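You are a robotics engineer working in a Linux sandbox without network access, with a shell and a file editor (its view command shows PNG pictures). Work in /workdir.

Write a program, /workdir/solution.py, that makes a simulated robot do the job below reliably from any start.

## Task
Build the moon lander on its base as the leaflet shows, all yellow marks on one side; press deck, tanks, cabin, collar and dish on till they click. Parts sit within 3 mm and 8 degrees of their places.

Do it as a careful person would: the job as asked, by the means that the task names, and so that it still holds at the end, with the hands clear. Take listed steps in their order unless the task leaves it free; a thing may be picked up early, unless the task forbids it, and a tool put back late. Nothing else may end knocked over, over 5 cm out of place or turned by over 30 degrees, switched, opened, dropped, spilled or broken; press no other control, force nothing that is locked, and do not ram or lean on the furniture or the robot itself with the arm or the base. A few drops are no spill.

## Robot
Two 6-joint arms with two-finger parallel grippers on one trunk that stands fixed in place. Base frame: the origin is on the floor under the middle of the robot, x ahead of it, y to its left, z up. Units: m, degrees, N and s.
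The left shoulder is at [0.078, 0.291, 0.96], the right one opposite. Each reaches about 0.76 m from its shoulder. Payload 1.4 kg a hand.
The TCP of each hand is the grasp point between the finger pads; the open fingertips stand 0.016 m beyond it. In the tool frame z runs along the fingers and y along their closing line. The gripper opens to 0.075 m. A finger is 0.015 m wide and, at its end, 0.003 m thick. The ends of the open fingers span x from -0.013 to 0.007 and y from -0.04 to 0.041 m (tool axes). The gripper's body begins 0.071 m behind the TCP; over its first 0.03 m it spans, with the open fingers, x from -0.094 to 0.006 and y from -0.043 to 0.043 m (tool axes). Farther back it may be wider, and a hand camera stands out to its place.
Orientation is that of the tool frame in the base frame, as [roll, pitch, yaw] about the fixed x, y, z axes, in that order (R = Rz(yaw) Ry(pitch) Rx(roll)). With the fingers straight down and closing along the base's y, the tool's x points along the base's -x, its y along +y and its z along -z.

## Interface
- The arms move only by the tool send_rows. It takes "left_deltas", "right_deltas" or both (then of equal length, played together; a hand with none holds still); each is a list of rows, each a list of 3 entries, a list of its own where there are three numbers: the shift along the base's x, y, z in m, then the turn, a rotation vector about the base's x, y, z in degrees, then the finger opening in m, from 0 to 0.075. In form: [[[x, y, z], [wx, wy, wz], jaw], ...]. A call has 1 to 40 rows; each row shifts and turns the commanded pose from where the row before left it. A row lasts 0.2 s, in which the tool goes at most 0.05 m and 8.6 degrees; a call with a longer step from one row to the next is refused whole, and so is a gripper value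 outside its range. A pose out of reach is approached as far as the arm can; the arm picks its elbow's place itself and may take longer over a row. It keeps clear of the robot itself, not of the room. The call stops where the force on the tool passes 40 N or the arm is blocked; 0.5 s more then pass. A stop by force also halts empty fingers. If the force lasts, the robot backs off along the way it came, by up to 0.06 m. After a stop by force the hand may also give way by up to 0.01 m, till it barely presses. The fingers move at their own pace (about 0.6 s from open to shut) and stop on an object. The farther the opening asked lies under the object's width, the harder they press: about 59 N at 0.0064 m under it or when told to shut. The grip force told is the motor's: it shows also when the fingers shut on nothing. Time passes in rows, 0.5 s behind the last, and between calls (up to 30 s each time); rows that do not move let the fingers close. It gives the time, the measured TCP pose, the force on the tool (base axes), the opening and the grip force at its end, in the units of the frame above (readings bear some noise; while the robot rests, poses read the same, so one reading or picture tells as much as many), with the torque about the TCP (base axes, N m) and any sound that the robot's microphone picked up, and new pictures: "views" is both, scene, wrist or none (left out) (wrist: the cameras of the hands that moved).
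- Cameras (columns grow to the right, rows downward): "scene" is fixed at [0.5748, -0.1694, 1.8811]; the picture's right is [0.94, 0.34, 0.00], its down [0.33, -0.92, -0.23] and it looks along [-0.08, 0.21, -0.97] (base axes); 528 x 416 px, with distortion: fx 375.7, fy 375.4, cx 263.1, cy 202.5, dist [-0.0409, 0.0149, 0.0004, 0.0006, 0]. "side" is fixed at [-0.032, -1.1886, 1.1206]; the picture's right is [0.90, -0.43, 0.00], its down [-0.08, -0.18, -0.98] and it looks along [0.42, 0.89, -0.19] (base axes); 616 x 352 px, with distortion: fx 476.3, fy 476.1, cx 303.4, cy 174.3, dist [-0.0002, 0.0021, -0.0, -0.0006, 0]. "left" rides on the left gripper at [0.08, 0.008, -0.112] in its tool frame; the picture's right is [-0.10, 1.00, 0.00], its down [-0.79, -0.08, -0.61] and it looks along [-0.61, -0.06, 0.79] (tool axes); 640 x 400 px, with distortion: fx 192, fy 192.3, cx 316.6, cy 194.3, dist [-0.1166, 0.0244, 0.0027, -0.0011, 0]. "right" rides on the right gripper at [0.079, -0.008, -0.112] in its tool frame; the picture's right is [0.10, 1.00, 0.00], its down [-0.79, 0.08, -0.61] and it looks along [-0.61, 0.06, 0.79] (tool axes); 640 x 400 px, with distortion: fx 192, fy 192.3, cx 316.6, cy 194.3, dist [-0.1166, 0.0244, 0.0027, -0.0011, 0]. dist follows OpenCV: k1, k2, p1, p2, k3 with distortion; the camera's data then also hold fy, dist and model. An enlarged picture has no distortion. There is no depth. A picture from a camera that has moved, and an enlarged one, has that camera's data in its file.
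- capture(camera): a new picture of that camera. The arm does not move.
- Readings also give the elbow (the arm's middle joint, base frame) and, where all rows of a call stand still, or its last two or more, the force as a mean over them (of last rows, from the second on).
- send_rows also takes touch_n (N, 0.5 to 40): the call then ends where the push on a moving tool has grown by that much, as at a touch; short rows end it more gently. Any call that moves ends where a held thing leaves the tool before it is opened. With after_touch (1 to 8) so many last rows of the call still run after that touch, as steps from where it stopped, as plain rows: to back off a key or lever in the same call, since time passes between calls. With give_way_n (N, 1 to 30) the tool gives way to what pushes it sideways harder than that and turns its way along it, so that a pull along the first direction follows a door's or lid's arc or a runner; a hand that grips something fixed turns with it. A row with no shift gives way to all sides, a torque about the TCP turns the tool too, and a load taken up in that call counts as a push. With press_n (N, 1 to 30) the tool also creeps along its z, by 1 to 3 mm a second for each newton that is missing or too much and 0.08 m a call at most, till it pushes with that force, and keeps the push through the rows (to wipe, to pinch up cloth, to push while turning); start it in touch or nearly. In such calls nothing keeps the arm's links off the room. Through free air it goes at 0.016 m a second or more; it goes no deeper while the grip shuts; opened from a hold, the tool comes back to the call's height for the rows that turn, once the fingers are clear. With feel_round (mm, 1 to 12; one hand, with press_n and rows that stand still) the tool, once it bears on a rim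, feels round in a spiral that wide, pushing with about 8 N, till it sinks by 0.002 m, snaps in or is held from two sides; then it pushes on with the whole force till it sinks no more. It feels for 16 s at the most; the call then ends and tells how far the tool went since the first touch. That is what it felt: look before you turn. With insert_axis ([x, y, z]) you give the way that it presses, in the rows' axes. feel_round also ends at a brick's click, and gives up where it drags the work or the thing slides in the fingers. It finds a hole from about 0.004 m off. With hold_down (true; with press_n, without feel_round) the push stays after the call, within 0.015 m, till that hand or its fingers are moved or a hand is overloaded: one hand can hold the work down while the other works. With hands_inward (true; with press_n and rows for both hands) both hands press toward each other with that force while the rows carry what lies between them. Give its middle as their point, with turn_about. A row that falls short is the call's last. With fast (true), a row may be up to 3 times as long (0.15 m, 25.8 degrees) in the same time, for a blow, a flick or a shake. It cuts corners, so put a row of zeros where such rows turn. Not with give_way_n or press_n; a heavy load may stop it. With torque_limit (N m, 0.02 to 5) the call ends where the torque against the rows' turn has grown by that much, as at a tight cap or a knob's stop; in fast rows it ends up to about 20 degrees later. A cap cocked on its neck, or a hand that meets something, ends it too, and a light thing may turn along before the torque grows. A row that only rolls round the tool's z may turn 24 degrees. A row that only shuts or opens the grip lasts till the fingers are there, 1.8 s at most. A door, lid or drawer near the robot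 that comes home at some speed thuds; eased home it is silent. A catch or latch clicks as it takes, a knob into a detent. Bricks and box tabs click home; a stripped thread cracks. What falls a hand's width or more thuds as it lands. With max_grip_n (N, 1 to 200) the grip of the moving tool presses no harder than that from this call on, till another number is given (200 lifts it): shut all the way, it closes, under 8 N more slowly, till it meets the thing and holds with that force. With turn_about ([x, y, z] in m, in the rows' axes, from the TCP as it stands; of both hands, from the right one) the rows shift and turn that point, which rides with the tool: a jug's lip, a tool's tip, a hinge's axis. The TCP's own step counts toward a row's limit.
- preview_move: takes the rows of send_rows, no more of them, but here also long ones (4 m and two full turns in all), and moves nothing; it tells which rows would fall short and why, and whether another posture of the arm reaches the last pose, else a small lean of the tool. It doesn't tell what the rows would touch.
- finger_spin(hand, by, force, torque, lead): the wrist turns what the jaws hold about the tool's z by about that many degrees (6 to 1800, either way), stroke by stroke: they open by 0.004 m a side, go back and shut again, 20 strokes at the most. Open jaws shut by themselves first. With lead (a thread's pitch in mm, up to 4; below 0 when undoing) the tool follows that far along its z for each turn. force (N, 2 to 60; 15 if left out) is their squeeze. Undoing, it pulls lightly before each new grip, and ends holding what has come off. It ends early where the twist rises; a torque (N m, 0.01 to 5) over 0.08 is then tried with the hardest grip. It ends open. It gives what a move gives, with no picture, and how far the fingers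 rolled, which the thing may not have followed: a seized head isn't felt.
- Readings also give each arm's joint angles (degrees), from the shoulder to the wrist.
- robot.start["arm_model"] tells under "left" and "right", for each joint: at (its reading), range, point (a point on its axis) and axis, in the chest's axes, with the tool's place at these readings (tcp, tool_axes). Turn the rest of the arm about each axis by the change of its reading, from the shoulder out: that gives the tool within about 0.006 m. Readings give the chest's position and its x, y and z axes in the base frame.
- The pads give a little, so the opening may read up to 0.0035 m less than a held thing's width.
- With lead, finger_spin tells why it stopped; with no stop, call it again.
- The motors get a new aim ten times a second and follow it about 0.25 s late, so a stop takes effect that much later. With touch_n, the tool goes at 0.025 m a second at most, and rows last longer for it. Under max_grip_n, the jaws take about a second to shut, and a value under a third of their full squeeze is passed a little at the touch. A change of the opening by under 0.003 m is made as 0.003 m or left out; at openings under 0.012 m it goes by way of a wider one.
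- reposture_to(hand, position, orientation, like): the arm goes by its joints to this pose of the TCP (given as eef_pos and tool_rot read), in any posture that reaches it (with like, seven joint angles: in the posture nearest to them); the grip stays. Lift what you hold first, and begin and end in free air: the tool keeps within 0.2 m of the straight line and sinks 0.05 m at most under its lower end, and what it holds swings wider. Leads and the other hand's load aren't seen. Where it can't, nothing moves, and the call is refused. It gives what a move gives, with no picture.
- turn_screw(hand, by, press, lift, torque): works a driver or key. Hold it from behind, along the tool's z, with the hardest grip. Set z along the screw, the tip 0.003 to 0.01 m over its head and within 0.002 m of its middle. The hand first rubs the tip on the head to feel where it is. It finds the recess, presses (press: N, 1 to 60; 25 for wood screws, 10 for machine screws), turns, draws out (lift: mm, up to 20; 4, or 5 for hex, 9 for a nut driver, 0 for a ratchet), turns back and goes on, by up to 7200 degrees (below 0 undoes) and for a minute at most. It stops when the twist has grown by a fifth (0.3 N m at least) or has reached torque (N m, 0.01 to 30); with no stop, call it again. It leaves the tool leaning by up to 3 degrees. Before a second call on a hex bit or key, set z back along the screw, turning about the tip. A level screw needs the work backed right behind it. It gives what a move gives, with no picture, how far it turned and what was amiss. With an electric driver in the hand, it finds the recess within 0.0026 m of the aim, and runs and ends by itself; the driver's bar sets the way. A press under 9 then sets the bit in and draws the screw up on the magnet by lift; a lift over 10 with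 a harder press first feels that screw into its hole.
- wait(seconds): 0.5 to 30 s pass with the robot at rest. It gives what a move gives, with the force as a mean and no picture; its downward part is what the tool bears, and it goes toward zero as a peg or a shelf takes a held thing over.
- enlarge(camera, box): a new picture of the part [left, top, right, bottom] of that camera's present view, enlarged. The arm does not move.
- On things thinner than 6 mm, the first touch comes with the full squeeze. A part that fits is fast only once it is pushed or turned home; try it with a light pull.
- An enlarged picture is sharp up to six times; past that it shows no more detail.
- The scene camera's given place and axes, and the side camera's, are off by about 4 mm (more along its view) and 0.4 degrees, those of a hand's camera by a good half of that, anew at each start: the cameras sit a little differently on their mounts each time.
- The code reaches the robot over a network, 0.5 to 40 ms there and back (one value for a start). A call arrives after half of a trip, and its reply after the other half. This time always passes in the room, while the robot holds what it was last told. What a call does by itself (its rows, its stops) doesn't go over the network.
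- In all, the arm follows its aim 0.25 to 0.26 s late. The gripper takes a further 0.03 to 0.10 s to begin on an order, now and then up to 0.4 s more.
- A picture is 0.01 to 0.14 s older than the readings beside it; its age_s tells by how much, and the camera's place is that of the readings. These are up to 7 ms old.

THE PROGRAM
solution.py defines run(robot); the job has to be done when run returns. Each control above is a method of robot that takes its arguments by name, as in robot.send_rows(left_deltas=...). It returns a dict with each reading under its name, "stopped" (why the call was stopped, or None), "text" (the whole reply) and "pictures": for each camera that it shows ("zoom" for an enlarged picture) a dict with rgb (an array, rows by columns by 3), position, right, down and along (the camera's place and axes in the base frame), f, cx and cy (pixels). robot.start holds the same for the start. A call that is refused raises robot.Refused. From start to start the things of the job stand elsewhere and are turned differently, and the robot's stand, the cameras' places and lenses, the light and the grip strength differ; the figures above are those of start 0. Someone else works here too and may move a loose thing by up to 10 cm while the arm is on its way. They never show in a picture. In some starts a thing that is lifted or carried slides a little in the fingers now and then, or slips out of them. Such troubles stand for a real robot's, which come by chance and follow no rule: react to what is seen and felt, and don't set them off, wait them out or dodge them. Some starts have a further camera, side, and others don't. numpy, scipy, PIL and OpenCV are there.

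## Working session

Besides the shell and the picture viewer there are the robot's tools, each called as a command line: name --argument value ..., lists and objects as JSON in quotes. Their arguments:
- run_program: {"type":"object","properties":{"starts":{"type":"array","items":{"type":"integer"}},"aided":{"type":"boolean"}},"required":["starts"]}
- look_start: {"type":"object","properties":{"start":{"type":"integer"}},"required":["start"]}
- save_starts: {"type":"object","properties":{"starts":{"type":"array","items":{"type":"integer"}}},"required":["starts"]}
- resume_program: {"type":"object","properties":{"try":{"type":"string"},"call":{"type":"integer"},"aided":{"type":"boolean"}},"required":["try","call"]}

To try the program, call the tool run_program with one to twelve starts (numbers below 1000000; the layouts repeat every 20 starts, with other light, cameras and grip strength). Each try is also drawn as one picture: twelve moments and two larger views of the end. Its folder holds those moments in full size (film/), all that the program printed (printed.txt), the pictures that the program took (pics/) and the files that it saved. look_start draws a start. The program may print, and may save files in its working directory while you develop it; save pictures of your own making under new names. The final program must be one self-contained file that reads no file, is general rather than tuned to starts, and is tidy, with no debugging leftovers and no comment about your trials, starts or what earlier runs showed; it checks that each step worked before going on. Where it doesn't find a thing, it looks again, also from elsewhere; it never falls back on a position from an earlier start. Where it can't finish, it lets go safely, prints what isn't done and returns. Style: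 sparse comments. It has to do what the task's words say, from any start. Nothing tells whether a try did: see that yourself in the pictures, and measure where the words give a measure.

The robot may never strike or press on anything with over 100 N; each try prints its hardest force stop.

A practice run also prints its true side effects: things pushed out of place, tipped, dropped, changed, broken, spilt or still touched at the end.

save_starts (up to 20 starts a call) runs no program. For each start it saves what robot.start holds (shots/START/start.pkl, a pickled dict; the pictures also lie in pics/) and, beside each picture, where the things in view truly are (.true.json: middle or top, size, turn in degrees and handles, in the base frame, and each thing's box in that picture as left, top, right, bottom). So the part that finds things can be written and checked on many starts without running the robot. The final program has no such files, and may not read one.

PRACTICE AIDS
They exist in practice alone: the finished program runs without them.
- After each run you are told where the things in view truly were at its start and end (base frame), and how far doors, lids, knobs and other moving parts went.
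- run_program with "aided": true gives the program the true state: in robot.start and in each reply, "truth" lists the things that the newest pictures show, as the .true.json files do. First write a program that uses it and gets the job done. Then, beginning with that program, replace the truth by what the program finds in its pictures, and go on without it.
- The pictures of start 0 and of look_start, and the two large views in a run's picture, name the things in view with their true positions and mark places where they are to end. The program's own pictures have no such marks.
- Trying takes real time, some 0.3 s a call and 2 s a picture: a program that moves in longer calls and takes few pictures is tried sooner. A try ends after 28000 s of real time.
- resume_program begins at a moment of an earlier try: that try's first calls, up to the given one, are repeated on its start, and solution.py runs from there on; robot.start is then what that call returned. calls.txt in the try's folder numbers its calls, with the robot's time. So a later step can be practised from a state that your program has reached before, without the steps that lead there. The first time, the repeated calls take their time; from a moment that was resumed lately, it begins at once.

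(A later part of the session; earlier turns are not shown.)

```bash
cd /workdir && cat src/e_arm.py src/a_math.py
```

```text
# ---------------------------------------------------------------- arms; joint angles in degrees

LOW, HIGH = np.array([-148, -88, 20, -88, 2, -118.0]), np.array([173, 118, 175, 88, 178, 118.0])
STIFFNESS = np.radians([80, 80, 80, 10, 10, 10])
WRIST, FLANGE = np.array([0.044, 0, 0.1662]), turn(EY, 90)
PARK = np.array([-55, -25, 115, 75, 90, 0.0])
SLOP = spread(1.0, 0.25)


class Hitch(Exception):
    """A step did not go as planned."""


class Stop(Hitch):
    """An arm did not get to the end of its rows."""


class Controls:
    """Calls the robot's controls and counts the clicks that it hears."""

    def __init__(self, robot):
        self.robot, self.start, self.clicks = robot, robot.start, 0
        self.calls = 0  #DEV

    def __call__(self, control, **arguments):
        self.calls += 1  #DEV
        try:
            reply = getattr(self.robot, control)(**arguments)
        except self.robot.Refused as refusal:
            raise Hitch(f"{control} was refused: {refusal}") from None
        self.clicks += bool(re.search(r"heard:.*(snap|click)", reply["text"]))
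        log_reply(control, reply)  #DEV
        return reply


def shoulder(side):
    return np.array([0.06, -0.3 * side, 0.9601])


def chain(side, q):
    """The tool's pose, and each joint's axis with a point on it."""
    yaw, upper = turn(EZ, side * q[..., 0]), q[..., 1]
    fore = upper + q[..., 2] - 90
    links = [yaw] + [yaw @ turn(EY, a) for a in (upper, fore, fore + q[..., 3])]
    points = [np.broadcast_to(shoulder(side), yaw.shape[:-1])]
    for R, link in zip(links, ((0.02, 0, 0), (0, 0, 0.264), (0.245, 0, 0.06), (0.074, 0, 0))):
        points.append(points[-1] + R @ link)
    wrist = links[3] @ turn(EZ, -side * (q[..., 4] - 90))
    R = wrist @ turn(EX, side * q[..., 5]) @ FLANGE
    axes = [side * yaw @ EZ] + [yaw @ EY] * 3 + [-side * links[3] @ EZ, side * wrist @ EX]
    return frame(R, points[-1] + R @ WRIST), np.stack(axes, -2), np.stack(points + points[-1:], -2)


def forearm(side, q):
    points = chain(side, q)[2]
    return np.linspace(points[..., 2, :], points[..., 3, :], 5, axis=-2)


def posture(side, T):
    """Joint angles for tool poses; not a number where they are out of reach."""
    R = T[..., :3, :3]
    wrist = T[..., :3, 3] - R @ WRIST - shoulder(side)
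    yaw = np.degrees(np.arctan2(wrist[..., 1], wrist[..., 0]))
    M = turn(EZ, -yaw) @ R @ FLANGE.T
    pitch = np.arctan2(-M[..., 2, 0], M[..., 0, 0])
    x, z = norm(wrist[..., :2]) - 0.02 - 0.074 * np.cos(pitch), wrist[..., 2] + 0.074 * np.sin(pitch)
    cosine = (x * x + z * z + 0.264 ** 2 - 0.245 ** 2 - 0.06 ** 2) / (2 * np.hypot(x, z) * 0.264)
    upper = np.pi / 2 - np.arctan2(z, x) - np.arccos(np.where(abs(cosine) < 1, cosine, np.nan))
    fore = np.arctan2(0.06, 0.245) - np.arctan2(z - 0.264 * np.cos(upper), x - 0.264 * np.sin(upper))
    bend, roll = np.arcsin(M[..., 1, 0].clip(-1, 1)), np.arctan2(-M[..., 1, 2], M[..., 1, 1])
    q = np.degrees([upper, fore - upper + np.pi / 2, pitch - fore, np.pi / 2 - side * bend, side * roll])
    return np.moveaxis(np.concatenate([[side * yaw], q]), 0, -1)


def leverage(side, q, point):
    """How a point on the tool shifts, and how the tool turns, with one degree of each joint."""
    _, axes, points = chain(side, q)
    return np.radians(np.swapaxes(np.concatenate([np.cross(axes, point[..., None, :] - points), axes], -1), -1, -2))


def windup(side, q, point, force):
    """How far the joints must be aimed past q for the tool to push with a force at a point."""
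    return force @ np.degrees(leverage(side, q, point)[..., :3, :]) / STIFFNESS


def sliding(side, q, point):
    """Which way, and how readily, a point on the tool slides when it is lowered onto something: the wrist gives."""
    J = leverage(side, q, point)[:3, 3:]
    give = unit(J @ J[2])
    return give * give[2] * [1, 1, 0]


def weights(q):
    """The measure in which the arm's own weight bends each joint."""
    upper, fore, hand = np.radians([q[..., 1], q[..., 1] + q[..., 2] - 90, q[..., 1:4].sum(-1) - 90])
    wrist = np.sin(hand) * np.cos(np.radians(q[..., 4]))
    return np.stack([0 * upper, np.sin(upper) - 0.6, np.cos(fore) - 0.9, np.cos(hand), wrist, 0 * upper], -1)


class Arm:
    """One arm with its camera. It learns from pictures how its true pose differs from its readings."""

    def __init__(self, robot, name):
        self.robot, self.name, self.side = robot, name, 1 if name == "right" else -1
        self.q, self.play, self.slack = None, np.zeros(6), np.array([0.08, 0, 0, 0, 0.03, 0])
        self.way = self.way_seen = np.zeros(6)
        self.read(robot.start)
        self.aim, self.jaw = self.q, WIDEST
        self.lens = View(robot.start["pictures"][name])
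        self.mount = self.given_mount = inv(chain(self.side, self.q)[0]) @ self.lens.given
        # Joint zeros, sag, shift of the shoulder and turn of the tool.
        self.errors, self.trim = np.zeros(18), np.eye(4)
        self.doubt = np.diag(np.r_[[1, 1.5, 1.5, 2.5, 2, 2], [0, 1, 1, 1, 0.7, 0], [0.01] * 3, [0.005] * 3] ** 2)
        self.seen_at, self.moved = self.q, 1
        self.drag = np.outer([-1, 1], [0.42, 1.4, 1.0, 0.9, 0.6, 0.5])
        self.part = self.grip = None

    def read(self, reply):
        R = Rotation.from_euler("xyz", reply[self.name + "_tool_rot"], degrees=True).as_matrix()
        self.note(posture(self.side, frame(R, reply[self.name + "_eef_pos"])))
        self.width, self.force = reply[self.name + "_grip_width"], np.array(reply[self.name + "_contact_force"])

    def note(self, q):
        """Takes in new joint angles; a link trails its motor by the play of the gear."""
        if np.isfinite(q).all():
            if self.q is not None:
                self.play = (self.play + q - self.q).clip(-self.slack, self.slack)
            self.q = q

    def bent(self, q):
        return self.errors[:6] + self.errors[6:12] * weights(q)

    def pose_at(self, q):
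        T = chain(self.side, q + self.bent(q))[0]
        return self.trim @ shifted(T, self.errors[12:15]) @ frame(rot(self.errors[15:]))

    def joints_for(self, T):
        q = posture(self.side, shifted(inv(self.trim) @ T @ frame(rot(-self.errors[15:])), -self.errors[12:15]))
        return q - self.bent(q - self.errors[:6])

    def nearest(self, T):
        """The posture for a pose; at the end of its reach the tool leans a little to get there."""
        q, low, high = self.joints_for(T), LOW + [2, 2, 6, 2, 2, 2], HIGH - 2
        if ((low < q) & (q < high)).all():
            return q
        found = least_squares(lambda q: between(self.pose_at(q), T) / np.diag(spread(1, 1.5)),
                              np.where(np.isfinite(q), q, self.q).clip(low, high), bounds=(low, high))
        if norm(found.fun) > 8:
            raise Hitch(f"the {self.name} arm cannot reach")
        return found.x

    @property
    def links(self):
        return self.q - self.play

    @property
    def pose(self):
        return self.pose_at(self.links)

    @property
    def load(self):
        """The pose of the part in the hand."""
        return self.pose @ inv(self.grip.T)

    def shapes(self):
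        return hand_shapes(self.pose, self.width)

    def camera_change(self):
        """How the camera's pose changes with the errors."""
        T = self.pose
        camera = apply(T, self.mount[:3, 3])
        J = leverage(self.side, self.links + self.bent(self.q), camera - self.errors[12:15])
        tool = np.c_[np.cross(T[:3, :3].T, camera - T[:3, 3]), T[:3, :3].T].T
        return np.c_[J, J * weights(self.q), np.eye(6, 3), tool]

    def camera_spread(self):
        """How far off the camera may be; the errors drift as the posture changes."""
        self.moved, self.seen_at = min(abs(self.q - self.seen_at).max() / 30, 1), self.q
        self.doubt = self.doubt + self.moved * np.diag(np.r_[[0.2] * 6, [0] * 6, [0.0006] * 3, [0.001] * 3] ** 2)
        change = self.camera_change()
        return np.linalg.cholesky(change @ self.doubt @ change.T + SLOP ** 2)

    def learn_play(self, camera):
        """The play of the first joint shows in a small move back."""
        if self.way[0] * self.way_seen[0] < 0 and self.moved < 0.12:
            sway = self.camera_change()[:3, 0]
            excess = self.way[0] * between(self.pose @ self.mount, camera)[:3] @ sway / (sway @ sway)
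            self.slack[0] = np.clip(self.slack[0] - 0.35 * excess, 0, 0.3)
            self.play[0] = self.way[0] * self.slack[0]
            log("  play", round(excess, 2), round(self.slack[0], 2))  #DEV
        self.way_seen = self.way

    def learn(self, camera, cov):
        """Takes in where the camera truly is. What the errors do not explain is kept as a trim."""
        self.learn_play(camera)
        self.trim, start, change = np.eye(4), self.errors, self.camera_change()
        gain = self.doubt @ change.T @ np.linalg.inv(change @ self.doubt @ change.T + cov + SLOP ** 2)
        for _ in range(2):
            self.errors = start + gain @ (between(self.pose @ self.mount, camera) + change @ (self.errors - start))
        self.doubt = self.doubt - gain @ change @ self.doubt
        self.trim = camera @ inv(self.pose @ self.mount)

    def picture(self, points=None, margin=0.01):
        """The whole view of the hand's camera, or a close view of some points."""
        self.lens.T = self.pose @ self.mount
        view = take_picture(self.robot, self.name, self.lens, points, margin)
        self.note(posture(self.side, view.given @ inv(self.given_mount)))
        view.T = self.pose @ self.mount
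        view.riders = [(shape, inv(view.T) @ T, grow * MM) for (shape, T), grow in zip(self.shapes(), (0.8, 0.8, 4))]
        return view

    def resume(self):
        """Aims the arm at where it stands, after its aim got lost."""
        T = chain(self.side, self.q)[0]
        angles = Rotation.from_matrix(T[:3, :3]).as_euler("xyz", degrees=True)
        self.aim = self.q
        with contextlib.suppress(Hitch):
            self.read(self.robot("reposture_to", hand=self.name, position=T[:3, 3].tolist(), orientation=angles.tolist()))

    def send(self, aims, jaw=None):
        """Plays one row for each aim, or more where a step is too long."""
        self.jaw = self.jaw if jaw is None else float(np.clip(jaw, 0, WIDEST))
        path = [self.aim]
        for aim in np.clip(aims, LOW - [0, 0, 4, 0, 0, 0] + 0.5, HIGH - 0.5):
            for count in itertools.count(1):
                part = np.linspace(path[-1], aim, count + 1)
                T = chain(self.side, part)[0]
                step = between(T[:-1], T[1:])
                if norm(step[:, :3]).max() < 0.042 and np.degrees(norm(step[:, 3:]).max()) < 8.2:
                    path += list(part[1:])
                    break
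        T = chain(self.side, np.array(path))[0]
        rows = [[step[:3].tolist(), np.degrees(step[3:]).tolist(), self.jaw] for step in between(T[:-1], T[1:])]
        for first in range(0, len(rows), 40):
            reply = self.robot("send_rows", **{self.name + "_deltas": rows[first:first + 40]})
            self.aim = path[min(first + 40, len(rows))]
            self.read(reply)
            if reply["stopped"] or "out of reach" in reply["text"]:
                self.resume()
                raise Stop(f"the {self.name} arm was stopped")

    def rest(self):
        """The aim at which no joint is drawn either way."""
        return self.q + self.drag.mean(0)

    def follow(self, path, jaw=None, hold=3):
        """Moves the links through postures, leading each motor by its friction and play, and lets up at the end."""
        path = np.vstack([self.links, path])
        steps, way, ways = np.diff(path, axis=0), np.zeros(6), []
        for step in steps:
            way = np.where(abs(step) > 0.03, np.sign(step), way)
            ways.append(way)
        ways = np.array(ways)
        motors = path[1:] + np.where(ways, ways * self.slack, self.play)
        aims = motors + self.drag.mean(0) + ways * np.ptp(self.drag, axis=0) / 2
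        before = self.q
        self.send([*aims, *[aims[-1]] * hold, motors[-1] + self.drag.mean(0)], jaw)
        travel = np.where(abs(steps).sum(0) > 1.5, 1, (self.q - before) * way)
        self.play = np.where(travel > 2 * self.slack, way * self.slack, self.play)
        self.way = np.where(travel > 0.15, way, np.where(travel > 0.04, self.way * (way == self.way), self.way))
        for j in np.flatnonzero(way * hold):
            lag, k = aims[-1, j] - self.q[j], int(way[j] > 0)
            if travel[j] < 0.08:
                self.drag[k, j] += way[j] * (0.08 if j == 0 else 0.2)
            elif abs(lag - self.drag[k, j]) < 1.5 and (j < 3 or travel[j] == 1):
                self.drag[k, j] += (0.6 if j == 0 else 0.35) * (lag - self.drag[k, j])
        log_follow(self, before, way, aims[-1], motors[-1], len(aims), hold)  #DEV

    def straight(self, goal, step=0.01):
        """Postures along a straight line from the tool's pose to a goal."""
        T = self.pose
        twist = between(T, goal)
        count = int(max(norm(twist[:3]) / step, np.degrees(norm(twist[3:])) / 5)) + 1
        return np.array([self.nearest(nudged(T, twist * share)) for share in np.linspace(0, 1, count + 1)[1:]])

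    def trimmed(self, goal, point, slack=0.9):
        """A posture that takes a point of the tool to where it lies at the goal. The wrist sticks and slips,
        so where it is nearly right it stays, and the big joints make up for it."""
        q = self.nearest(goal)
        q[3:] = np.where(abs(q - self.links) < slack, self.links, q)[3:]
        for _ in range(2):
            at = apply(self.pose_at(q), point)
            q[:3] += np.linalg.solve(leverage(self.side, q, at)[:3, :3], apply(goal, point) - at)
        return q

    def settle(self, goal, within, point=PAD, tries=4):
        for _ in range(tries):
            miss = between(self.pose @ frame(p=point), goal @ frame(p=point))
            log("  settle", np.round(miss[:3] / MM, 1), np.round(np.degrees(miss[3:]), 1))  #DEV
            if norm(miss[:3]) < within and np.degrees(norm(miss[3:])) < 2:
                return
            q = self.trimmed(goal, point)
            self.follow([np.where(abs(q - self.links) < 0.07, self.links, q)])

    def set_jaw(self, opening):
        self.send([self.aim] * 2, opening)
"""Builds the moon lander: finds every part by its shape, plans a grip, and fits it under visual control."""
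import contextlib
import copy
import functools
import itertools
import re
from dataclasses import dataclass, field, replace

import cv2
import numpy as np
from scipy.optimize import least_squares
from scipy.spatial.transform import Rotation

MM = 0.001
EX, EY, EZ = np.eye(3)
HANDS = ("left", "right")


# ---------------------------------------------------------------- frames

def unit(v):
    v = np.asarray(v, float)
    return v / np.maximum(np.linalg.norm(v, axis=-1, keepdims=True), 1e-12)


def norm(v):
    return np.linalg.norm(v, axis=-1)


def rot(vector):
    """Rotation matrices of rotation vectors in radians."""
    v = np.asarray(vector, float)
    return Rotation.from_rotvec(v.reshape(-1, 3)).as_matrix().reshape(v.shape + (3,))


def turn(axis, degrees):
    return rot(np.radians(np.asarray(degrees, float))[..., None] * axis)


def rotvec(R):
    return Rotation.from_matrix(R.reshape(-1, 3, 3)).as_rotvec().reshape(R.shape[:-1])


def frame(R=np.eye(3), p=(0, 0, 0)):
    R, p = np.asarray(R, float), np.asarray(p, float)
    T = np.zeros(np.broadcast_shapes(R.shape[:-2], p.shape[:-1]) + (4, 4))
    T[..., :3, :3], T[..., :3, 3], T[..., 3, 3] = R, p, 1
    return T


def inv(T):
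    R = np.swapaxes(T[..., :3, :3], -1, -2)
    return frame(R, -(R @ T[..., :3, 3:])[..., 0])


def apply(T, points):
    return points @ np.swapaxes(T[..., :3, :3], -1, -2) + (T[..., None, :3, 3] if T.ndim > 2 else T[:3, 3])


def shifted(T, by):
    return frame(T[..., :3, :3], T[..., :3, 3] + by)


def raised(T, by):
    return shifted(T, by * EZ)


def nudged(T, twist):
    """T shifted by twist[:3] and turned about its own origin by twist[3:], both in the outer axes."""
    return frame(rot(twist[..., 3:]) @ T[..., :3, :3], T[..., :3, 3] + twist[..., :3])


def between(A, B):
    """The twist for which nudged(A, twist) is B."""
    return np.concatenate([B[..., :3, 3] - A[..., :3, 3],
                           rotvec(B[..., :3, :3] @ np.swapaxes(A[..., :3, :3], -1, -2))], -1)


def angle(a, b):
    return np.degrees(np.arccos(np.clip(np.sum(unit(a) * unit(b), -1), -1, 1)))


def swing(a, b):
    """The smallest rotation that takes direction a to direction b."""
    axis = np.cross(a, b)
    if norm(axis) < 1e-9:
        axis = np.cross(a, EX if abs(a[0]) < 0.9 else EY)
    return turn(unit(axis), angle(a, b))


def heading(T):
    return np.degrees(np.arctan2(T[1, 0] - T[0, 1], T[0, 0] + T[1, 1]))
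```

```bash
cd /workdir && cat src/h_find.py src/h_scan.py
```

```text
# ---------------------------------------------------------------- finding things from above

GRAIN = 0.6 * MM
SURVEYED = np.array([[-0.23, -0.58], [0.31, 0.58]])


def largest(mask):
    count, labels, stats, _ = cv2.connectedComponentsWithStats(mask.astype(np.uint8))
    return labels == (1 + stats[1:, 4].argmax() if count > 1 else -1)


def find_mat(view):
    """The pose of the mat, from its colour; its length tells how far away it lies."""
    r, g, b = view.blurred(1.0).transpose(2, 0, 1)
    teal = ((g - r > 0.2) & (b - r > 0.15) & (b - g < 0.22)).astype(np.uint8)
    rows, columns = np.nonzero(largest(cv2.morphologyEx(teal, cv2.MORPH_OPEN, np.ones((3, 3)))))
    if len(rows) < 2000:
        raise Hitch("the mat is not in view")
    eye = view.T[:3, 3]
    points = view.on_plane(np.c_[columns, rows], eye[2] - 1) - eye
    middle, sides, yaw = cv2.minAreaRect((points[:, :2] / MM).astype(np.float32))
    yaw = (yaw + 90 * (sides[0] > sides[1]) + 90) % 180 - 90
    T = frame(turn(EZ, yaw), eye + np.r_[middle, -1000] * 2 * MAT.high[1] / max(sides))
    return fit([Sight(view, MAT)], T, spread([8, 8, 15], 1.5)[:, [0, 1, 2, 5]]).T


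def overview(robot, wide, mat):
    """A sharp picture of the mat and its surroundings as from straight above, pieced together from close views."""
    (x0, y0), (x1, y1) = SURVEYED
    size = np.array([y1 - y0, x1 - x0]) // GRAIN
    x, y, height = apply(inv(mat), wide.T[:3, 3])
    picture = dict(rgb=np.zeros((int(size[1]), int(size[0]), 3), np.uint8), position=wide.T[:3, 3], f=height / GRAIN,
                   right=-mat[:3, 1], down=-mat[:3, 0], along=-mat[:3, 2], cx=(y1 - y) / GRAIN, cy=(x1 - x) / GRAIN)
    whole, done = View(picture), np.zeros(picture["rgb"].shape[:2], np.uint8)
    grid = np.stack(np.meshgrid(np.linspace(x0 + 0.01, x1 - 0.01, 30), np.linspace(y0 + 0.01, y1 - 0.01, 60), [0]), -1)
    wanted = wide.pixels(apply(mat, grid.reshape(-1, 3)))
    wanted, tile = wanted[wide.inside(wanted, 1)], np.round(wide.size / 4.6)
    while len(wanted):
        row = wanted[wanted[:, 1] < wanted[:, 1].min() + tile[1] - 10]
        corner = np.floor([row[:, 0].min() - 5, row[:, 1].min() - 5]).clip(0, wide.size - tile)
        last = np.where(corner + tile < wide.size, corner + tile - 4, wide.size)
        wanted = wanted[(wanted >= last).any(1) | (wanted < corner).any(1)]
        close = View(robot("enlarge", camera="scene", box=[int(v) for v in np.r_[corner, corner + tile]])["pictures"]["zoom"])
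        (left, top), (right, bottom) = corner.astype(int), (corner + tile).astype(int)
        exposed = cv2.convertScaleAbs(close.rgb, alpha=wide.rgb[top:bottom, left:right].mean() / close.rgb.mean())
        warp = whole.matrix @ whole.T[:3, :3].T @ close.given[:3, :3] @ np.linalg.inv(close.matrix)
        inner = cv2.distanceTransform(np.pad(np.ones(close.size[::-1] - 2, np.uint8), 1), cv2.DIST_C, 3).clip(0, 255)
        inner, rgb = (cv2.warpPerspective(image, warp, whole.size.tolist()) for image in (inner.astype(np.uint8), exposed))
        whole.rgb[inner > done], done = rgb[inner > done], np.maximum(inner, done)
    return whole


# Ranges of brightness, red less green and blue less green, in logarithms, once the light is allowed for.
PALETTE = {
    "table": [(-1.0, 0.5, 0.27, 0.37, -0.23, -0.12)],
    "mat": [(-1.1, 0.25, -0.5, -0.14, 0.1, 0.22)],
    "label": [(0.2, 0.8, 0.12, 0.25, -0.22, -0.06), (-2.0, 0.2, 0.05, 0.28, -0.25, 0.1)],
    "moon": [(-0.5, 0.38, 0.15, 0.21, 0.01, 0.06)],
    "wood": [(-1.3, 0.5, 0.22, 0.46, -0.46, -0.18)],
    "white": [(-0.2, 1.2, 0.07, 0.21, -0.04, 0.15), (-0.9, 0.1, -0.02, 0.24, -0.1, 0.13)],
    "cream": [(-0.7, 0.9, 0.13, 0.25, -0.11, 0.03)],
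    "grey": [(-0.3, 0.6, 0.1, 0.17, 0.08, 0.14)],
    "chrome": [(-2.5, 1.2, -0.08, 0.24, -0.06, 0.2), (-2.5, -0.3, -0.55, 0.4, -0.25, 0.22)],
    "dark": [(-2.5, -0.1, -0.08, 0.21, 0.02, 0.2), (-2.5, -0.8, -0.55, 0.22, -0.04, 0.25)],
    "gold": [(-2.0, 0.7, -0.3, 0.55, -1.8, -0.42), (-2.0, -0.7, -0.35, 0.2, -0.5, -0.15)],
    "yellow": [(-0.9, 0.6, 0.12, 0.45, -1.9, -0.6)],
    "orange": [(-1.6, 0.3, 0.6, 1.15, -1.3, -0.25)],
    "red": [(-0.8, 0.3, 0.75, 1.45, -0.1, 0.1)],
    "copper": [(-2.0, 0.3, 0.42, 0.56, -0.42, -0.16), (-2.0, -0.7, 0.2, 0.56, -0.42, -0.1)],
    "blue": [(-1.0, 1.2, -0.2, 0.16, 0.25, 0.95), (0.4, 1.2, 0.0, 0.16, 0.1, 0.3)]}
COLOURS = list(PALETTE)
MAT_TONE, TABLE_TONE = np.array([[-0.185, -0.315, 0.175], [0.185, 0.315, -0.175]], np.float32)
OUTLOOKS = np.array([turn(EZ, 137.508 * k) @ [np.sqrt(1 - z * z), 0, z] for k, z in enumerate(np.linspace(-1, 1, 130))])


def likeness(tones, colour):
    ranges = np.array(PALETTE[colour], np.float32)
    off = [np.maximum(np.maximum(r[::2] - tones, tones - r[1::2]), 0) * np.float32([7, 32, 32]) for r in ranges]
    return np.exp(-np.min([np.einsum("...c,...c", d, d) for d in off], 0))


def grown(mask, by):
    return cv2.dilate(mask.astype(np.uint8), cv2.getStructuringElement(cv2.MORPH_ELLIPSE, (2 * by + 1,) * 2)) > 0


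def filled(mask):
    hull = cv2.convexHull(np.argwhere(mask)[:, ::-1].astype(np.int32)) if mask.any() else np.zeros((1, 2), np.int32)
    return cv2.fillConvexPoly(np.zeros(mask.shape, np.uint8), hull, 1) > 0


@functools.cache
def looks(shape, count=48):
    """For each outlook, points of the surface that show, their colours, and the area of the whole.
    Small patches of colour get more than their share of the points."""
    step, out = min(shape.radius / 16, 0.0018), []
    grid = np.stack(np.meshgrid(*[np.arange(-shape.radius, shape.radius, step)] * 2, [-1]), -1).reshape(-1, 3)
    for outlook in OUTLOOKS:
        eye, rays = shape.centre + outlook, grid @ swing(EZ, outlook).T
        depth, colours = shape.cast(eye, rays)
        hit = np.flatnonzero(np.isfinite(depth))
        codes = np.array([COLOURS.index(c) for c in colours[hit]])
        order = np.argsort(codes, kind="stable")
        share = np.cumsum(np.bincount(codes)[codes[order]] ** -0.4)
        k = order[np.searchsorted(share, (np.arange(count) + np.arange(count) * 0.618 % 1) / count * share[-1])]
        out.append((outlook + rays[hit[k]] * depth[hit[k], None], codes[k], len(hit) * step ** 2))
    return [np.array(v) for v in zip(*out)]


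def attitudes(kind):
    """Sets of orientations in which to look for a thing: one for each way it usually lies, and one for all others."""
    sets = [turn(EZ, np.arange(0, 360, 360 if kind.round and R[2, 2] > 0.99 else 8)) @ R for R in kind.rests]
    if kind.round:
        return sets + [np.array([swing(EZ, up) for up in OUTLOOKS])]
    yaws = turn(EZ, np.arange(0, 360, 18))
    return sets + [np.vstack([yaws @ swing(up, EZ) for up in OUTLOOKS])] * bool(kind.seats)


def at_rest(kind, R):
    """What would point up, in the thing's own axes, in the nearest of the ways in which it usually lies."""
    up, ups = R[..., None, 2, :], np.array([rest[2] for rest in kind.rests])
    if kind.round:
        ups = unit(up * [1, 1, 0]) * norm(ups[:, :2])[:, None] + ups * EZ
    ups = np.broadcast_to(ups, up.shape[:-2] + ups.shape[-2:])
    return np.take_along_axis(ups, angle(up, ups).argmin(-1)[..., None, None], -2)[..., 0, :]


def unrest(kind, R):
    return angle(R[..., 2, :], at_rest(kind, R))


def levelled(part):
    R = swing(part.T[:3, :3] @ at_rest(part.kind, part.T[:3, :3]), EZ) @ part.T[:3, :3]
    return frame(R, part.centre - R @ part.shape.centre)


class Scan:
    """A view from above, with the evidence at each pixel that a part of each colour lies there."""

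    def __init__(self, view, world, known):
        self.view, self.world, self.known = view, world, list(known)
        self.small = small = view.halved()
        image = np.log(cv2.GaussianBlur(small.rgb.astype(np.float32), (0, 0), 0.5) + 5)
        tones = np.dstack([image.mean(2), image[..., 0] - image[..., 1], image[..., 2] - image[..., 1]])
        self.depth, codes = np.full(tones.shape[:2], np.inf), np.zeros(tones.shape[:2], int)
        for thing in known:
            at, depth, colours = self.rendered(thing)
            nearer = depth < self.depth[at]
            self.depth[at], codes[at] = np.where(nearer, depth, self.depth[at]), np.where(nearer, colours, codes[at])
        shown = ~grown(small.rgb.max(2) == 0, 2)
        tones -= np.median(tones[shown & (codes == COLOURS.index("mat"))], 0) - MAT_TONE
        table = (likeness(tones, "table") > 0.5) & (codes == 0)
        if table.sum() > 1000:
            tones -= (np.median(tones[table], 0) - TABLE_TONE) / 2
        tones[(small.rgb > 248).sum(2) > 1] = 0.8, 0.14, 0.07
        self.like = np.array([likeness(tones, colour) for colour in COLOURS])
        self.plain = np.max([self.like[k] * grown(codes == k, 2) for k in np.unique(codes)], 0)
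        lit = (self.like[:2].max(0) > 0.5) & (tones[..., 0] > -0.35)
        floor = (lit.sum(1) < 0.4 * shown.sum(1)) & ~np.logical_or.accumulate((codes > 0).any(1)[::-1])[::-1]
        self.top, self.open = ~np.logical_or.accumulate(floor)[:, None] & shown, shown
        border = grown(cv2.Canny((codes + 20 * self.top).astype(np.uint8) * 6, 1, 1), 2)
        self.plain[border] = cv2.morphologyEx(self.plain, cv2.MORPH_CLOSE, np.ones((3, 3)))[border]
        cover = self.depth < small.T[2, 3] - world.mat.T[2, 3] - 0.02
        against = (1 - self.like) * (0.4 + 0.6 * self.plain) * np.where(cover, 0.15, 1).astype(np.float32)
        self.evidence = np.where(self.top, self.like * (1 - self.plain) - against, 0.8 * self.like - 0.5)
        self.shut(~shown)

    def shut(self, mask):
        self.open &= ~mask
        self.evidence[:, mask], self.blurs = -0.15, {}

    def rendered(self, thing):
        """The pixels that a thing covers, how far below the camera it is there, and its colours."""
        view = self.small
        uv = view.pixels(thing.corners)
        low, high = (np.clip(v, 0, view.size).astype(int) for v in (uv.min(0), uv.max(0) + 2))
        rows, columns = np.mgrid[low[1]:high[1], low[0]:high[0]].reshape(2, -1)
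        rays, T = view.rays(np.c_[columns, rows]), inv(thing.T) @ view.T
        depth, colours = thing.shape.cast(T[:3, 3], rays / rays[:, 2:] @ T[:3, :3].T)
        hit = np.isfinite(depth)
        return (rows[hit], columns[hit]), depth[hit], np.array([COLOURS.index(c) for c in colours[hit]], int)

    def claim(self, part):
        mask = np.zeros(self.open.shape, bool)
        mask[self.rendered(part)[0]] = True
        self.shut(grown(mask, 1))
        self.known.append(part)

    def blobs(self, colours, least):
        """Patches of these colours that nothing explains."""
        mask = self.evidence[colours].max(0) > 0.4
        count, labels = cv2.connectedComponents(grown(cv2.medianBlur(mask.astype(np.uint8), 3), 4).astype(np.uint8))
        sizes = np.bincount(labels[mask], minlength=count) * (2 * GRAIN) ** 2
        return [(labels == k) & mask for k in range(1, count) if sizes[k] > least]

    def merit(self, kind, R, centres, blur):
        """How well the colours fit a part in each orientation R, for each of the points that go with it."""
        if blur not in self.blurs:
            self.blurs[blur] = np.array([cv2.GaussianBlur(e, (0, 0), blur) for e in self.evidence])
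        view, (_, height, width) = self.small, self.evidence.shape
        middle = centres.mean(-2)
        outlook = (np.einsum("nji,nj->ni", R, view.T[:3, 3] - middle * np.ones((len(R), 1))) @ OUTLOOKS.T).argmax(1)
        points, codes, area = (v[outlook] for v in looks(kind.shape))
        anchor = view.pixels(middle)[..., None, :]
        pixels = np.rint(view.pixels(middle[..., None, :] + points @ R.transpose(0, 2, 1))).astype(np.int32)
        index = (codes * height + pixels[..., 1]) * width + pixels[..., 0]
        shifts = np.rint(view.pixels(centres) - anchor).astype(np.int32) @ [1, width]
        shifts = np.broadcast_to(shifts, (len(R), shifts.shape[-1]))
        means = [self.blurs[blur].take(index[k:k + 60, None] + shifts[k:k + 60, :, None], mode="clip").mean(2)
                 for k in range(0, len(R), 60)]
        size = np.sqrt(area / looks(kind.shape)[2].mean())
        return np.vstack(means) * size[:, None]

    def guesses(self, kind, blob, R):
        """The poses near the orientations R, all unlike, that fit the colours of a blob best, each with its merit."""
        rng, shape = np.random.default_rng(0), kind.shape
        step = int(np.clip(shape.radius / (20 * GRAIN), 2, 5))
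        pixels = np.argwhere(grown(blob, int(shape.radius / (10 * GRAIN)))[::step, ::step])[:, ::-1] * step
        below = self.depth[blob]
        level = self.view.T[2, 3] - np.median(below) if np.isfinite(below).mean() > 0.5 else self.world.mat.T[2, 3]
        centres = self.small.on_plane(pixels, level + 0.4 * shape.radius)
        merit = self.merit(kind, R, centres, 0.75 * step)
        tilt = 0.12 * (unrest(kind, R).max() > 1)
        best = np.argsort(-merit.max(1))[:45]
        R, centres = R[best], centres[merit[best].argmax(1)]
        for size in (1, 1, 0.7, 0.7, 0.5, 0.5, 0.3, 0.3):
            twist = rng.normal(size=(len(R), 24, 6)) * size * [0.002, 0.002, 0, tilt, tilt, 0.09] * rng.random((len(R), 24, 1))
            twist[:, 0] = 0
            T = nudged(frame(R, centres)[:, None], twist)
            merit = self.merit(kind, T[..., :3, :3].reshape(-1, 3, 3), T[..., :3, 3].reshape(-1, 1, 3), 1.0).reshape(len(R), -1)
            T = T[np.arange(len(R)), merit.argmax(1)]
            R, centres = T[:, :3, :3], T[:, :3, 3]
        chosen, axes = [], [2] if kind.round else [0, 1, 2]
        for k in np.argsort(-merit.max(1)):
            if all(angle(R[k].T[axes], U[:3, :3].T[axes]).max() > 16 + 12 * kind.round or norm(apply(U, shape.centre) - centres[k]) > 0.008
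                   for _, U in chosen):
                chosen.append((merit[k].max(), frame(R[k], centres[k] - R[k] @ shape.centre)))
        return chosen[:8 if kind.round else 5]

    def grounded(self, kind, T):
        """The pose moved along the line of sight to the lowest place that has room for the part."""
        points = apply(T, kind.shape.points[kind.shape.lot < 200 / len(kind.shape.lot)])
        points -= 0.002 * unit((points - points.mean(0)) * [1, 1, 0])
        ray = self.view.T[:3, 3] - apply(T, kind.shape.centre)
        rises = self.world.mat.T[2, 3] + MAT.low[2] - points[:, 2].min() + np.arange(0, 0.13, 0.0005)
        shifts = rises[:, None] * ray / ray[2]
        fixed = [thing for thing in self.known if not thing.kind or thing.seat is not None]
        give = [0.0002 if thing.shape in (MAT, BASE) else 0.003 for thing in fixed]
        free = (gaps(points + shifts[:, None], np.zeros(len(points)), fixed, 0.001) + give).min(1) > 0
        return shifted(T, shifts[free.argmax()])

    def oddity(self, part):
        """How unlikely it is that a part lies as it does: legs lean on things, and others tip down over edges."""
        tilt = unrest(part.kind, part.T[:3, :3])
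        if tilt < 0.1 or part.kind.name == "leg":
            return min(tilt / 60, 0.08)
        level = self.grounded(part.kind, levelled(part))
        raised = (part.centre - apply(level, part.shape.centre))[2]
        return min(tilt / 15, 0.06 if tilt < 45 and raised < 0.0005 else 0.35) + np.clip(60 * raised, 0, 0.1)

    def judged(self, kind, T, tilt):
        """The part fitted to the picture near a pose, with a score from its edges and colours."""
        T = self.grounded(kind, T)
        part = Thing(kind.shape, T, kind)
        others = [(thing.shape, thing.T, 0.0) for thing in self.known[1:]]
        sights = [Sight(self.view.around(part.corners, 30), kind.shape, others)]
        found = fit(sights, T, hinged(T, frame(p=part.centre), [2, 2, 0.3], [tilt, tilt, 8]), 2)
        part.T = self.grounded(kind, found.T)
        at, depth, codes = self.rendered(part)
        shows = self.open[at] & (depth < self.depth[at] + 0.004)
        mask = np.zeros(self.open.shape, bool)
        mask[at] = True
        missed = self.evidence[:, grown(mask, 5) & ~grown(mask, 1) & self.top].max(0, initial=0).sum()
        colour = (self.evidence[codes, *at][shows].sum() - 0.7 * missed) / max(shows.sum(), 0.5 * len(shows), 1)
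        odd = self.oddity(part)
        part.why = found.score, colour, odd  #DEV
        return found.score + colour - odd, part

    def best_of(self, kind, guesses):
        top = max(merit for merit, _ in guesses)
        poses = [T for merit, T in guesses if merit > 0.65 * top]
        if kind.ways == 1 and kind.name != "leg":
            poses += [max(guesses, key=lambda guess: guess[0])[1] @ frame(turn(EZ, 180))]
        fits = [self.judged(kind, T, 6.0 if unrest(kind, T[:3, :3]) > 0.1 else 0.001) for T in poses]
        for _, part in sorted(fits, key=lambda pair: -pair[0])[:2 * bool(kind.seats)]:
            fits += [self.judged(kind, part.T, 14.0), self.judged(kind, levelled(part), 0.001)]
        for sc, q in fits * bool(os.environ.get("W")): log("      ", round(sc, 2), np.round(q.why, 2), np.round(q.T[2, :3], 2), np.round(q.centre, 3))  #DEV
        return max(fits, key=lambda pair: pair[0])

    def leaflet(self):
        """Shuts out the card that leans behind the mat, and gives the room that it takes."""
        mat = self.world.mat.T
        white = self.evidence[[COLOURS.index("white"), COLOURS.index("cream")]].max(0) > 0.3
        rows, columns = np.nonzero(white)
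        white[rows, columns] = apply(inv(mat), self.small.on_plane(np.c_[columns, rows], mat[2, 3]))[:, 0] > MAT.high[0] + 0.01
        card = largest(white)
        if card.any(0).sum() * 2 * GRAIN < 0.15:
            return []
        self.shut(grown(filled(card), 3))
        hull = cv2.approxPolyDP(cv2.convexHull(np.argwhere(card)[:, ::-1].astype(np.int32)), 2, True)[:, 0]
        hull = self.small.on_plane(hull, mat[2, 3] + MAT.low[2])
        a, b = max(zip(hull, np.roll(hull, 1, 0)), key=lambda ends: min(abs((ends[0] - ends[1])[1]), 0.12) - (ends[0] + ends[1])[0] / 4)
        along = unit(b - a) * np.sign((b - a)[1])
        T = frame(np.stack([np.cross(along, EZ), along, EZ], 1) @ turn(EY, 30), (a + b) / 2)
        return [box_thing((0, -norm(b - a) / 2 - 0.01, 0), (0.03, norm(b - a) / 2 + 0.01, 0.28), T)]

    def find(self, kind, count):
        """Up to so many things of a kind."""
        _, codes, area = looks(kind.shape)
        colours = np.flatnonzero(np.bincount(codes.ravel()) > 0.08 * codes.size)
        found, guesses, fits = [], {}, {}
        while len(found) < count:
            merits = {}
            for blob in self.blobs(colours, 0.2 * np.median(area)):
                key = np.flatnonzero(blob).tobytes()
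                if key not in guesses:
                    guesses[key] = [guess for R in attitudes(kind) for guess in self.guesses(kind, blob, R)]
                merits[key] = max(merit for merit, _ in guesses[key])
            score, part = 0, None
            for key in sorted(merits, key=merits.get, reverse=True)[:6]:
                if merits[key] > max(0.5 * max(merits.values()), 0.05) and score < 1.55:
                    fits[key] = fits.get(key) or self.best_of(kind, guesses[key])
                    score, part = max((score, part), fits[key], key=lambda pair: pair[0])
            log("  found", kind.name, round(score, 2), part and np.round(part.why, 2), np.round(list(merits.values()), 2), [round(float(fits[k][0]), 2) for k in merits if k in fits])  #DEV
            if score < 0.6:
                break
            part.score = score  #DEV
            found.append(part)
            self.claim(part)
            fits = {key: pair for key, pair in fits.items() if norm(pair[1].centre - part.centre) > 2 * kind.shape.radius}
        return found
```

```bash
cd /workdir && cat src/d_view.py
```

```text
# ---------------------------------------------------------------- pictures and edge fitting

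class View:
    """A picture with its camera; T takes camera axes (right, down, along) to the world."""

    def __init__(self, picture, T=None):
        self.rgb = picture["rgb"]
        self.size = np.array(self.rgb.shape[1::-1])
        self.f = np.array([picture["f"], picture.get("fy", picture["f"])], float)
        self.c = np.array([picture["cx"], picture["cy"]], float) - 0.5
        self.dist = np.array(picture.get("dist", np.zeros(5)), float)
        u, _, vt = np.linalg.svd(np.array([picture["right"], picture["down"], picture["along"]]).T)
        self.given = frame(u @ vt, picture["position"])
        self.T = self.given if T is None else T
        self.blurs, self.riders = {}, []

    @property
    def matrix(self):
        return np.array([[self.f[0], 0, self.c[0]], [0, self.f[1], self.c[1]], [0, 0, 1]])

    def around(self, points, border):
        """The part of the view that holds the points."""
        uv = self.pixels(points)
        low = (uv.min(0) - border).clip(0, self.size - 16).astype(int)
        high = (uv.max(0) + border).clip(low + 16, self.size).astype(int)
        view = copy.copy(self)
        view.rgb, view.size, view.c, view.blurs = self.rgb[low[1]:high[1], low[0]:high[0]], high - low, self.c - low, {}
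        return view

    def halved(self):
        view = copy.copy(self)
        view.size, view.f, view.c, view.blurs = self.size // 2, self.f / 2, (self.c - 0.5) / 2, {}
        view.rgb = cv2.resize(self.rgb[:2 * view.size[1], :2 * view.size[0]], view.size.tolist(), interpolation=cv2.INTER_AREA)
        return view

    def pixels(self, points):
        local = (points - self.T[:3, 3]) @ self.T[:3, :3]
        depth = np.maximum(local[..., 2], 1e-4)
        x, y = (local[..., 0] / depth).clip(-3, 3), (local[..., 1] / depth).clip(-3, 3)
        if self.dist.any():
            k1, k2, p1, p2, k3 = self.dist
            r2 = x * x + y * y
            gain = 1 + r2 * (k1 + r2 * (k2 + r2 * k3))
            x, y = x * gain + 2 * p1 * x * y + p2 * (r2 + 2 * x * x), y * gain + p1 * (r2 + 2 * y * y) + 2 * p2 * x * y
        return np.where(local[..., 2:] > 0.005, np.stack([x, y], -1) * self.f + self.c, -1e4)

    def rays(self, pixels):
        """Directions in the camera's own axes."""
        xy = (np.asarray(pixels, float).reshape(-1, 2) - self.c) / self.f
        if self.dist.any() and len(xy):
            xy = cv2.undistortPointsIter(xy[:, None], np.eye(3), self.dist, None, None,
                                         (cv2.TERM_CRITERIA_COUNT, 20, 0))[:, 0]
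        return unit(np.c_[xy, np.ones(len(xy))])

    def on_plane(self, pixels, z):
        rays = self.rays(pixels) @ self.T[:3, :3].T
        return self.T[:3, 3] + rays * (z - self.T[2, 3]) / np.minimum(rays[:, 2:], -1e-3)

    def inside(self, pixels, border=4):
        return np.all((pixels >= border) & (pixels <= self.size - 1 - border), -1)

    def blurred(self, sigma):
        if sigma not in self.blurs:
            self.blurs[sigma] = cv2.GaussianBlur(np.log(self.rgb.astype(np.float32) + 20), (0, 0), sigma)
        return self.blurs[sigma]

    def grain(self, sigma):
        """Direction of the edges at each pixel as a doubled angle, of length 1 where they are clear."""
        if ("grain", sigma) not in self.blurs:
            if sigma:
                grain = cv2.GaussianBlur(self.grain(0), (0, 0), sigma)
            else:
                gx, gy = (cv2.Sobel(self.blurred(0.8), -1, *d, scale=1 / 4) for d in ((1, 0), (0, 1)))
                xx, xy, yy = (gx * gx).sum(2), (gx * gy).sum(2), (gy * gy).sum(2)
                grain = np.dstack([xx - yy, 2 * xy]) / (xx + yy + 0.15 ** 2)[..., None]
            self.blurs["grain", sigma] = grain
        return self.blurs["grain", sigma]


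def take_picture(robot, camera, lens, points=None, margin=0.01):
    """The camera's whole view, or an enlarged one that holds the points; lens tells where they lie in it."""
    if points is None:
        return View(robot("capture", camera=camera)["pictures"][camera])
    uv = lens.pixels(points).clip(0, lens.size)
    border = margin * lens.f[0] / norm(points.mean(0) - lens.T[:3, 3])
    half = np.clip(((np.ptp(uv, axis=0) / 2 + border) / lens.size).max(), 1 / 12, 0.45) * lens.size
    middle = ((uv.min(0) + uv.max(0)) / 2).clip(half, lens.size - half)
    box = [int(round(v)) for v in np.r_[middle - half, middle + half]]
    return View(robot("enlarge", camera=camera, box=box)["pictures"]["zoom"])


def sample(image, pixels):
    flat = np.ascontiguousarray(pixels, np.float32).reshape(-1, 2)
    rows = np.pad(flat, ((0, -len(flat) % 1024 or 1024), (0, 0))).reshape(-1, 1024, 2)
    values = cv2.remap(image, rows, None, cv2.INTER_LINEAR, borderMode=cv2.BORDER_REPLICATE)
    return values.reshape((-1,) + image.shape[2:])[:len(flat)].reshape(pixels.shape[:-1] + image.shape[2:])


def visible_edges(view, shape, T, others=(), spacing=4.0):
    """Indices, pixels and picture normals of the shape's edge points that the view should show."""
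    eye = apply(inv(T), view.T[:3, 3])
    look = unit(eye - shape.points)
    a, b = np.sum(look * shape.face_a, 1), np.sum(look * shape.face_b, 1)
    k = np.flatnonzero((a * b < 0) | ((shape.kind > 0) & (np.minimum(a, b) > 0.04)))
    uv = view.pixels(apply(T, shape.points[k]))
    along = view.pixels(apply(T, shape.points[k] + 0.1 * shape.spans[k])) - uv
    keep = view.inside(uv) & (shape.lot[k] * spacing < 10 * norm(along))
    k, uv, along = k[keep], uv[keep], unit(along[keep])
    normal = along @ [[0, 1], [-1, 0]]
    beside = view.pixels(apply(T, shape.points[k] + MM * np.cross(shape.face_a[k], unit(shape.spans[k])))) - uv
    keep = (shape.kind[k] != Shape.RIDGE) | (abs(np.sum(beside * normal, 1)) > 0.5)
    k, uv, normal = k[keep], uv[keep], normal[keep]
    keep = ~shape.hides(eye, shape.points[k] + 0.2 * MM * look[k], -0.02 * MM)
    for other, U, grow in [*others, *((other, view.T @ U, grow) for other, U, grow in view.riders)]:
        live = np.flatnonzero(keep)
        back = inv(U)
        keep[live] = ~other.hides(apply(back, view.T[:3, 3]), apply(back @ T, shape.points[k[live]]), grow)
    return k[keep], uv[keep], normal[keep]


def edge_profiles(view, uv, normal, ridge, reach):
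    """Edge strength, from 0 to 1, at steps across each edge point."""
    step = 1 if reach <= 12 else 2
    offsets = np.arange(-np.ceil(reach / step) - 2, np.ceil(reach / step) + 3) * step
    across = uv[:, None] + offsets[:, None] * normal[:, None]
    aside = 1.5 * step * normal[:, None] @ [[0, 1], [-1, 0]]
    image = view.blurred(0.8 * step)
    left, right = sample(image, across - aside), sample(image, across + aside)
    tone = (left + right + sample(image, across)) / 3
    slope = norm(tone[:, 3:-1] - tone[:, 1:-3])
    slope = np.maximum(slope - 0.5 * norm(left - right)[:, 2:-2], 0) / 0.12
    grey = tone.mean(2)
    crest = (grey[:, 2:-2] - np.maximum(grey[:, :-4], grey[:, 4:]) / 2 - (grey[:, :-4] + grey[:, 4:]) / 4) / 0.025
    strength = np.where(ridge[:, None], np.maximum(crest, 0), slope) * view.inside(across[:, 2:-2], 2)
    return offsets[2:-2], strength


@dataclass
class Matches:
    """Edge points of a shape, each with the plane through the camera on which the picture shows it."""
    view: View
    index: np.ndarray
    points: np.ndarray
    planes: np.ndarray
    weight: np.ndarray
    expected: int

    def residual(self, T, camera):
        """Misses in pixels, and their change with a twist of the shape and of the camera."""
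        P = apply(T, self.points)
        offset = P - camera[:3, 3]
        m = self.planes @ camera[:3, :3].T * (self.view.f[0] / norm(offset))[:, None]
        return np.sum(m * offset, 1), np.c_[m, np.cross(P - T[:3, 3], m)], -np.c_[m, np.cross(offset, m)]


def match_edges(view, shape, T, reach, others=(), spacing=4.0, seen=None):
    k, uv, normal = seen or visible_edges(view, shape, T, others, spacing)
    offsets, strength = edge_profiles(view, uv, normal, shape.kind[k] == Shape.RIDGE, reach + 1)
    mid = strength[:, 1:-1]
    peak = (mid >= strength[:, :-2]) & (mid > strength[:, 2:]) & (mid > 0.3)
    merit = peak * mid / (1 + mid) * np.exp(-(offsets[1:-1] / reach) ** 2)
    found = np.flatnonzero(merit.max(1, initial=0) > 0)
    best = merit[found].argmax(1) + 1
    a, b, c = (strength[found, best + i] for i in (-1, 0, 1))
    shift = offsets[best] + (offsets[1] - offsets[0]) * 0.5 * (a - c) / (a - 2 * b + c)
    at = uv[found] + shift[:, None] * normal[found]
    planes = unit(np.cross(view.rays(at), view.rays(at + normal[found] @ [[0, 1], [-1, 0]])))
    return Matches(view, k[found], shape.points[k[found]], planes, b * b / (1 + b * b), len(k))


def soft(residual, scale):
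    return 1 / (1 + (residual / scale) ** 2) ** 2


@dataclass
class Sight:
    """A shape in a view. With a pose of its own it stays there, and the camera is what is sought."""
    view: View
    shape: Shape
    others: list = field(default_factory=list)
    T: np.ndarray = None
    spacing: float = 4.0

    def place(self, X):
        if self.T is None:
            return X
        self.view.T = X
        return self.T

    def edges(self, X):
        return visible_edges(self.view, self.shape, self.place(X), self.others, self.spacing)

    def matches(self, X, reach, seen=None):
        return match_edges(self.view, self.shape, self.place(X), reach, seen=seen or self.edges(X))

    def residual(self, matches, X):
        r, by_shape, by_camera = matches.residual(self.place(X), self.view.T)
        return r, by_shape if self.T is None else by_camera

    def flow(self, X, count):
        """Some edge points, their directions, and how they move in the picture with a twist."""
        k, uv, normal = self.edges(X)
        keep = np.flatnonzero(self.shape.kind[k] != Shape.RIDGE)
        keep = keep[np.linspace(0, len(keep) - 1, min(count, len(keep))).astype(int)]
        P, uv, (nx, ny) = apply(self.place(X), self.shape.points[k[keep]]), uv[keep], normal[keep].T
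        moves = np.concatenate([np.broadcast_to(np.eye(3)[:, None], (3,) + P.shape),
                                np.cross(np.eye(3)[:, None], P - X[:3, 3])]) * (1e-4 if self.T is None else -1e-4)
        return uv, np.stack([nx * nx - ny * ny, 2 * nx * ny], 1), (self.view.pixels(P + moves) - uv) / 1e-4


def spread(shift, degrees):
    return np.diag(np.r_[np.broadcast_to(shift, 3) * MM, np.radians(np.broadcast_to(degrees, 3))])


def hinged(T, pivot, shift, degrees):
    """The spread of a pose T that may shift along, and turn about, the axes of a pivot."""
    R = pivot[:3, :3]
    return np.block([[R, np.cross(R.T, T[:3, 3] - pivot[:3, 3]).T], [0 * R, R]]) @ spread(shift, degrees)


def search(sights, X, root, keep=3):
    """The poses near X, within the spread root, at which the edges agree best with the pictures."""
    rng = np.random.default_rng(0)
    flows = [(s.view,) + s.flow(X, 160) for s in sights]
    flows = [(view, uv, way, np.tensordot(root.T, flow, 1)) for view, uv, way, flow in flows if len(uv) > 5]
    if not flows:
        return [X]
    gain = np.sqrt(max((flow ** 2).sum((0, 2)).mean() for *_, flow in flows))
    tries = rng.normal(size=(2000, root.shape[1])) * rng.uniform(0.3, 1.5, (2000, 1))
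    for blur in [b for b in (8, 4, 2) if b < gain / 2.5] + [1]:
        for _ in range(2):
            merit = sum(np.einsum("tpc,pc->t", sample(view.grain(blur), uv + np.tensordot(tries, flow, 1)), way)
                        for view, uv, way, flow in flows)
            merit = merit / max(merit.max(), 1e-6) - 0.008 * (tries ** 2).sum(1)
            best = tries[np.argsort(-merit)[:40]]
            step = rng.normal(size=(15,) + best.shape) * min(1.2 * blur / gain, 0.5) * rng.uniform(0.3, 2, (15, 40, 1))
            tries = np.vstack([best, (best + step).reshape(-1, best.shape[1])])
    chosen = []
    for t in best:
        if len(chosen) < keep and all(max(norm(np.tensordot(t - u, f[3], 1)).mean() for f in flows) > 3 for u in chosen):
            chosen.append(t)
    return [nudged(X, root @ t) for t in chosen]


@dataclass
class Fit:
    T: np.ndarray
    score: float
    count: int
    cov: np.ndarray
    strain: float


def refine(sights, X, prior, root, reaches=(6, 3, 2)):
    """Moves X till the edges lie on those of the pictures; root spans what may differ from the prior pose."""
    back = np.linalg.pinv(root)
    H = np.eye(root.shape[1])
    for reach in reaches:
        matches = [s.matches(X, reach) for s in sights]
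        for _ in range(4):
            z = back @ between(prior, X)
            H, g = np.eye(len(z)), z.copy()
            for s, m in zip(sights, matches):
                r, J = s.residual(m, X)
                J, w = J @ root, m.weight * soft(r, 0.6 * reach) * 0.5
                H, g = H + (J.T * w) @ J, g + (J.T * w) @ r
            X = nudged(prior, root @ (z - np.linalg.solve(H, g)))
    good = sum((m.weight * soft(s.residual(m, X)[0], 2.0)).sum() for s, m in zip(sights, matches))
    count = sum(m.expected for m in matches)
    z = back @ between(prior, X)
    return Fit(X, good / max(count, 30), count, root @ np.linalg.inv(H) @ root.T, float(z @ z))


def fit(sights, prior, root, keep=3):
    fits = [refine(sights, X, prior, root) for X in search(sights, prior, root, keep)]
    best = max(fits, key=lambda f: f.score - 0.002 * f.strain)
    for s in sights:
        s.place(best.T)
    log_fit(sights, prior, root, best)  #DEV
    return best


def seek(sights, prior, root):
    """A fit that looks farther afield where the first one is not convincing."""
    found = fit(sights, prior, root)
    if found.score < 0.5:
        found = max(found, fit(sights, prior, 2.5 * root), key=lambda f: f.score - 0.03 * (f is not found))
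    return found
```

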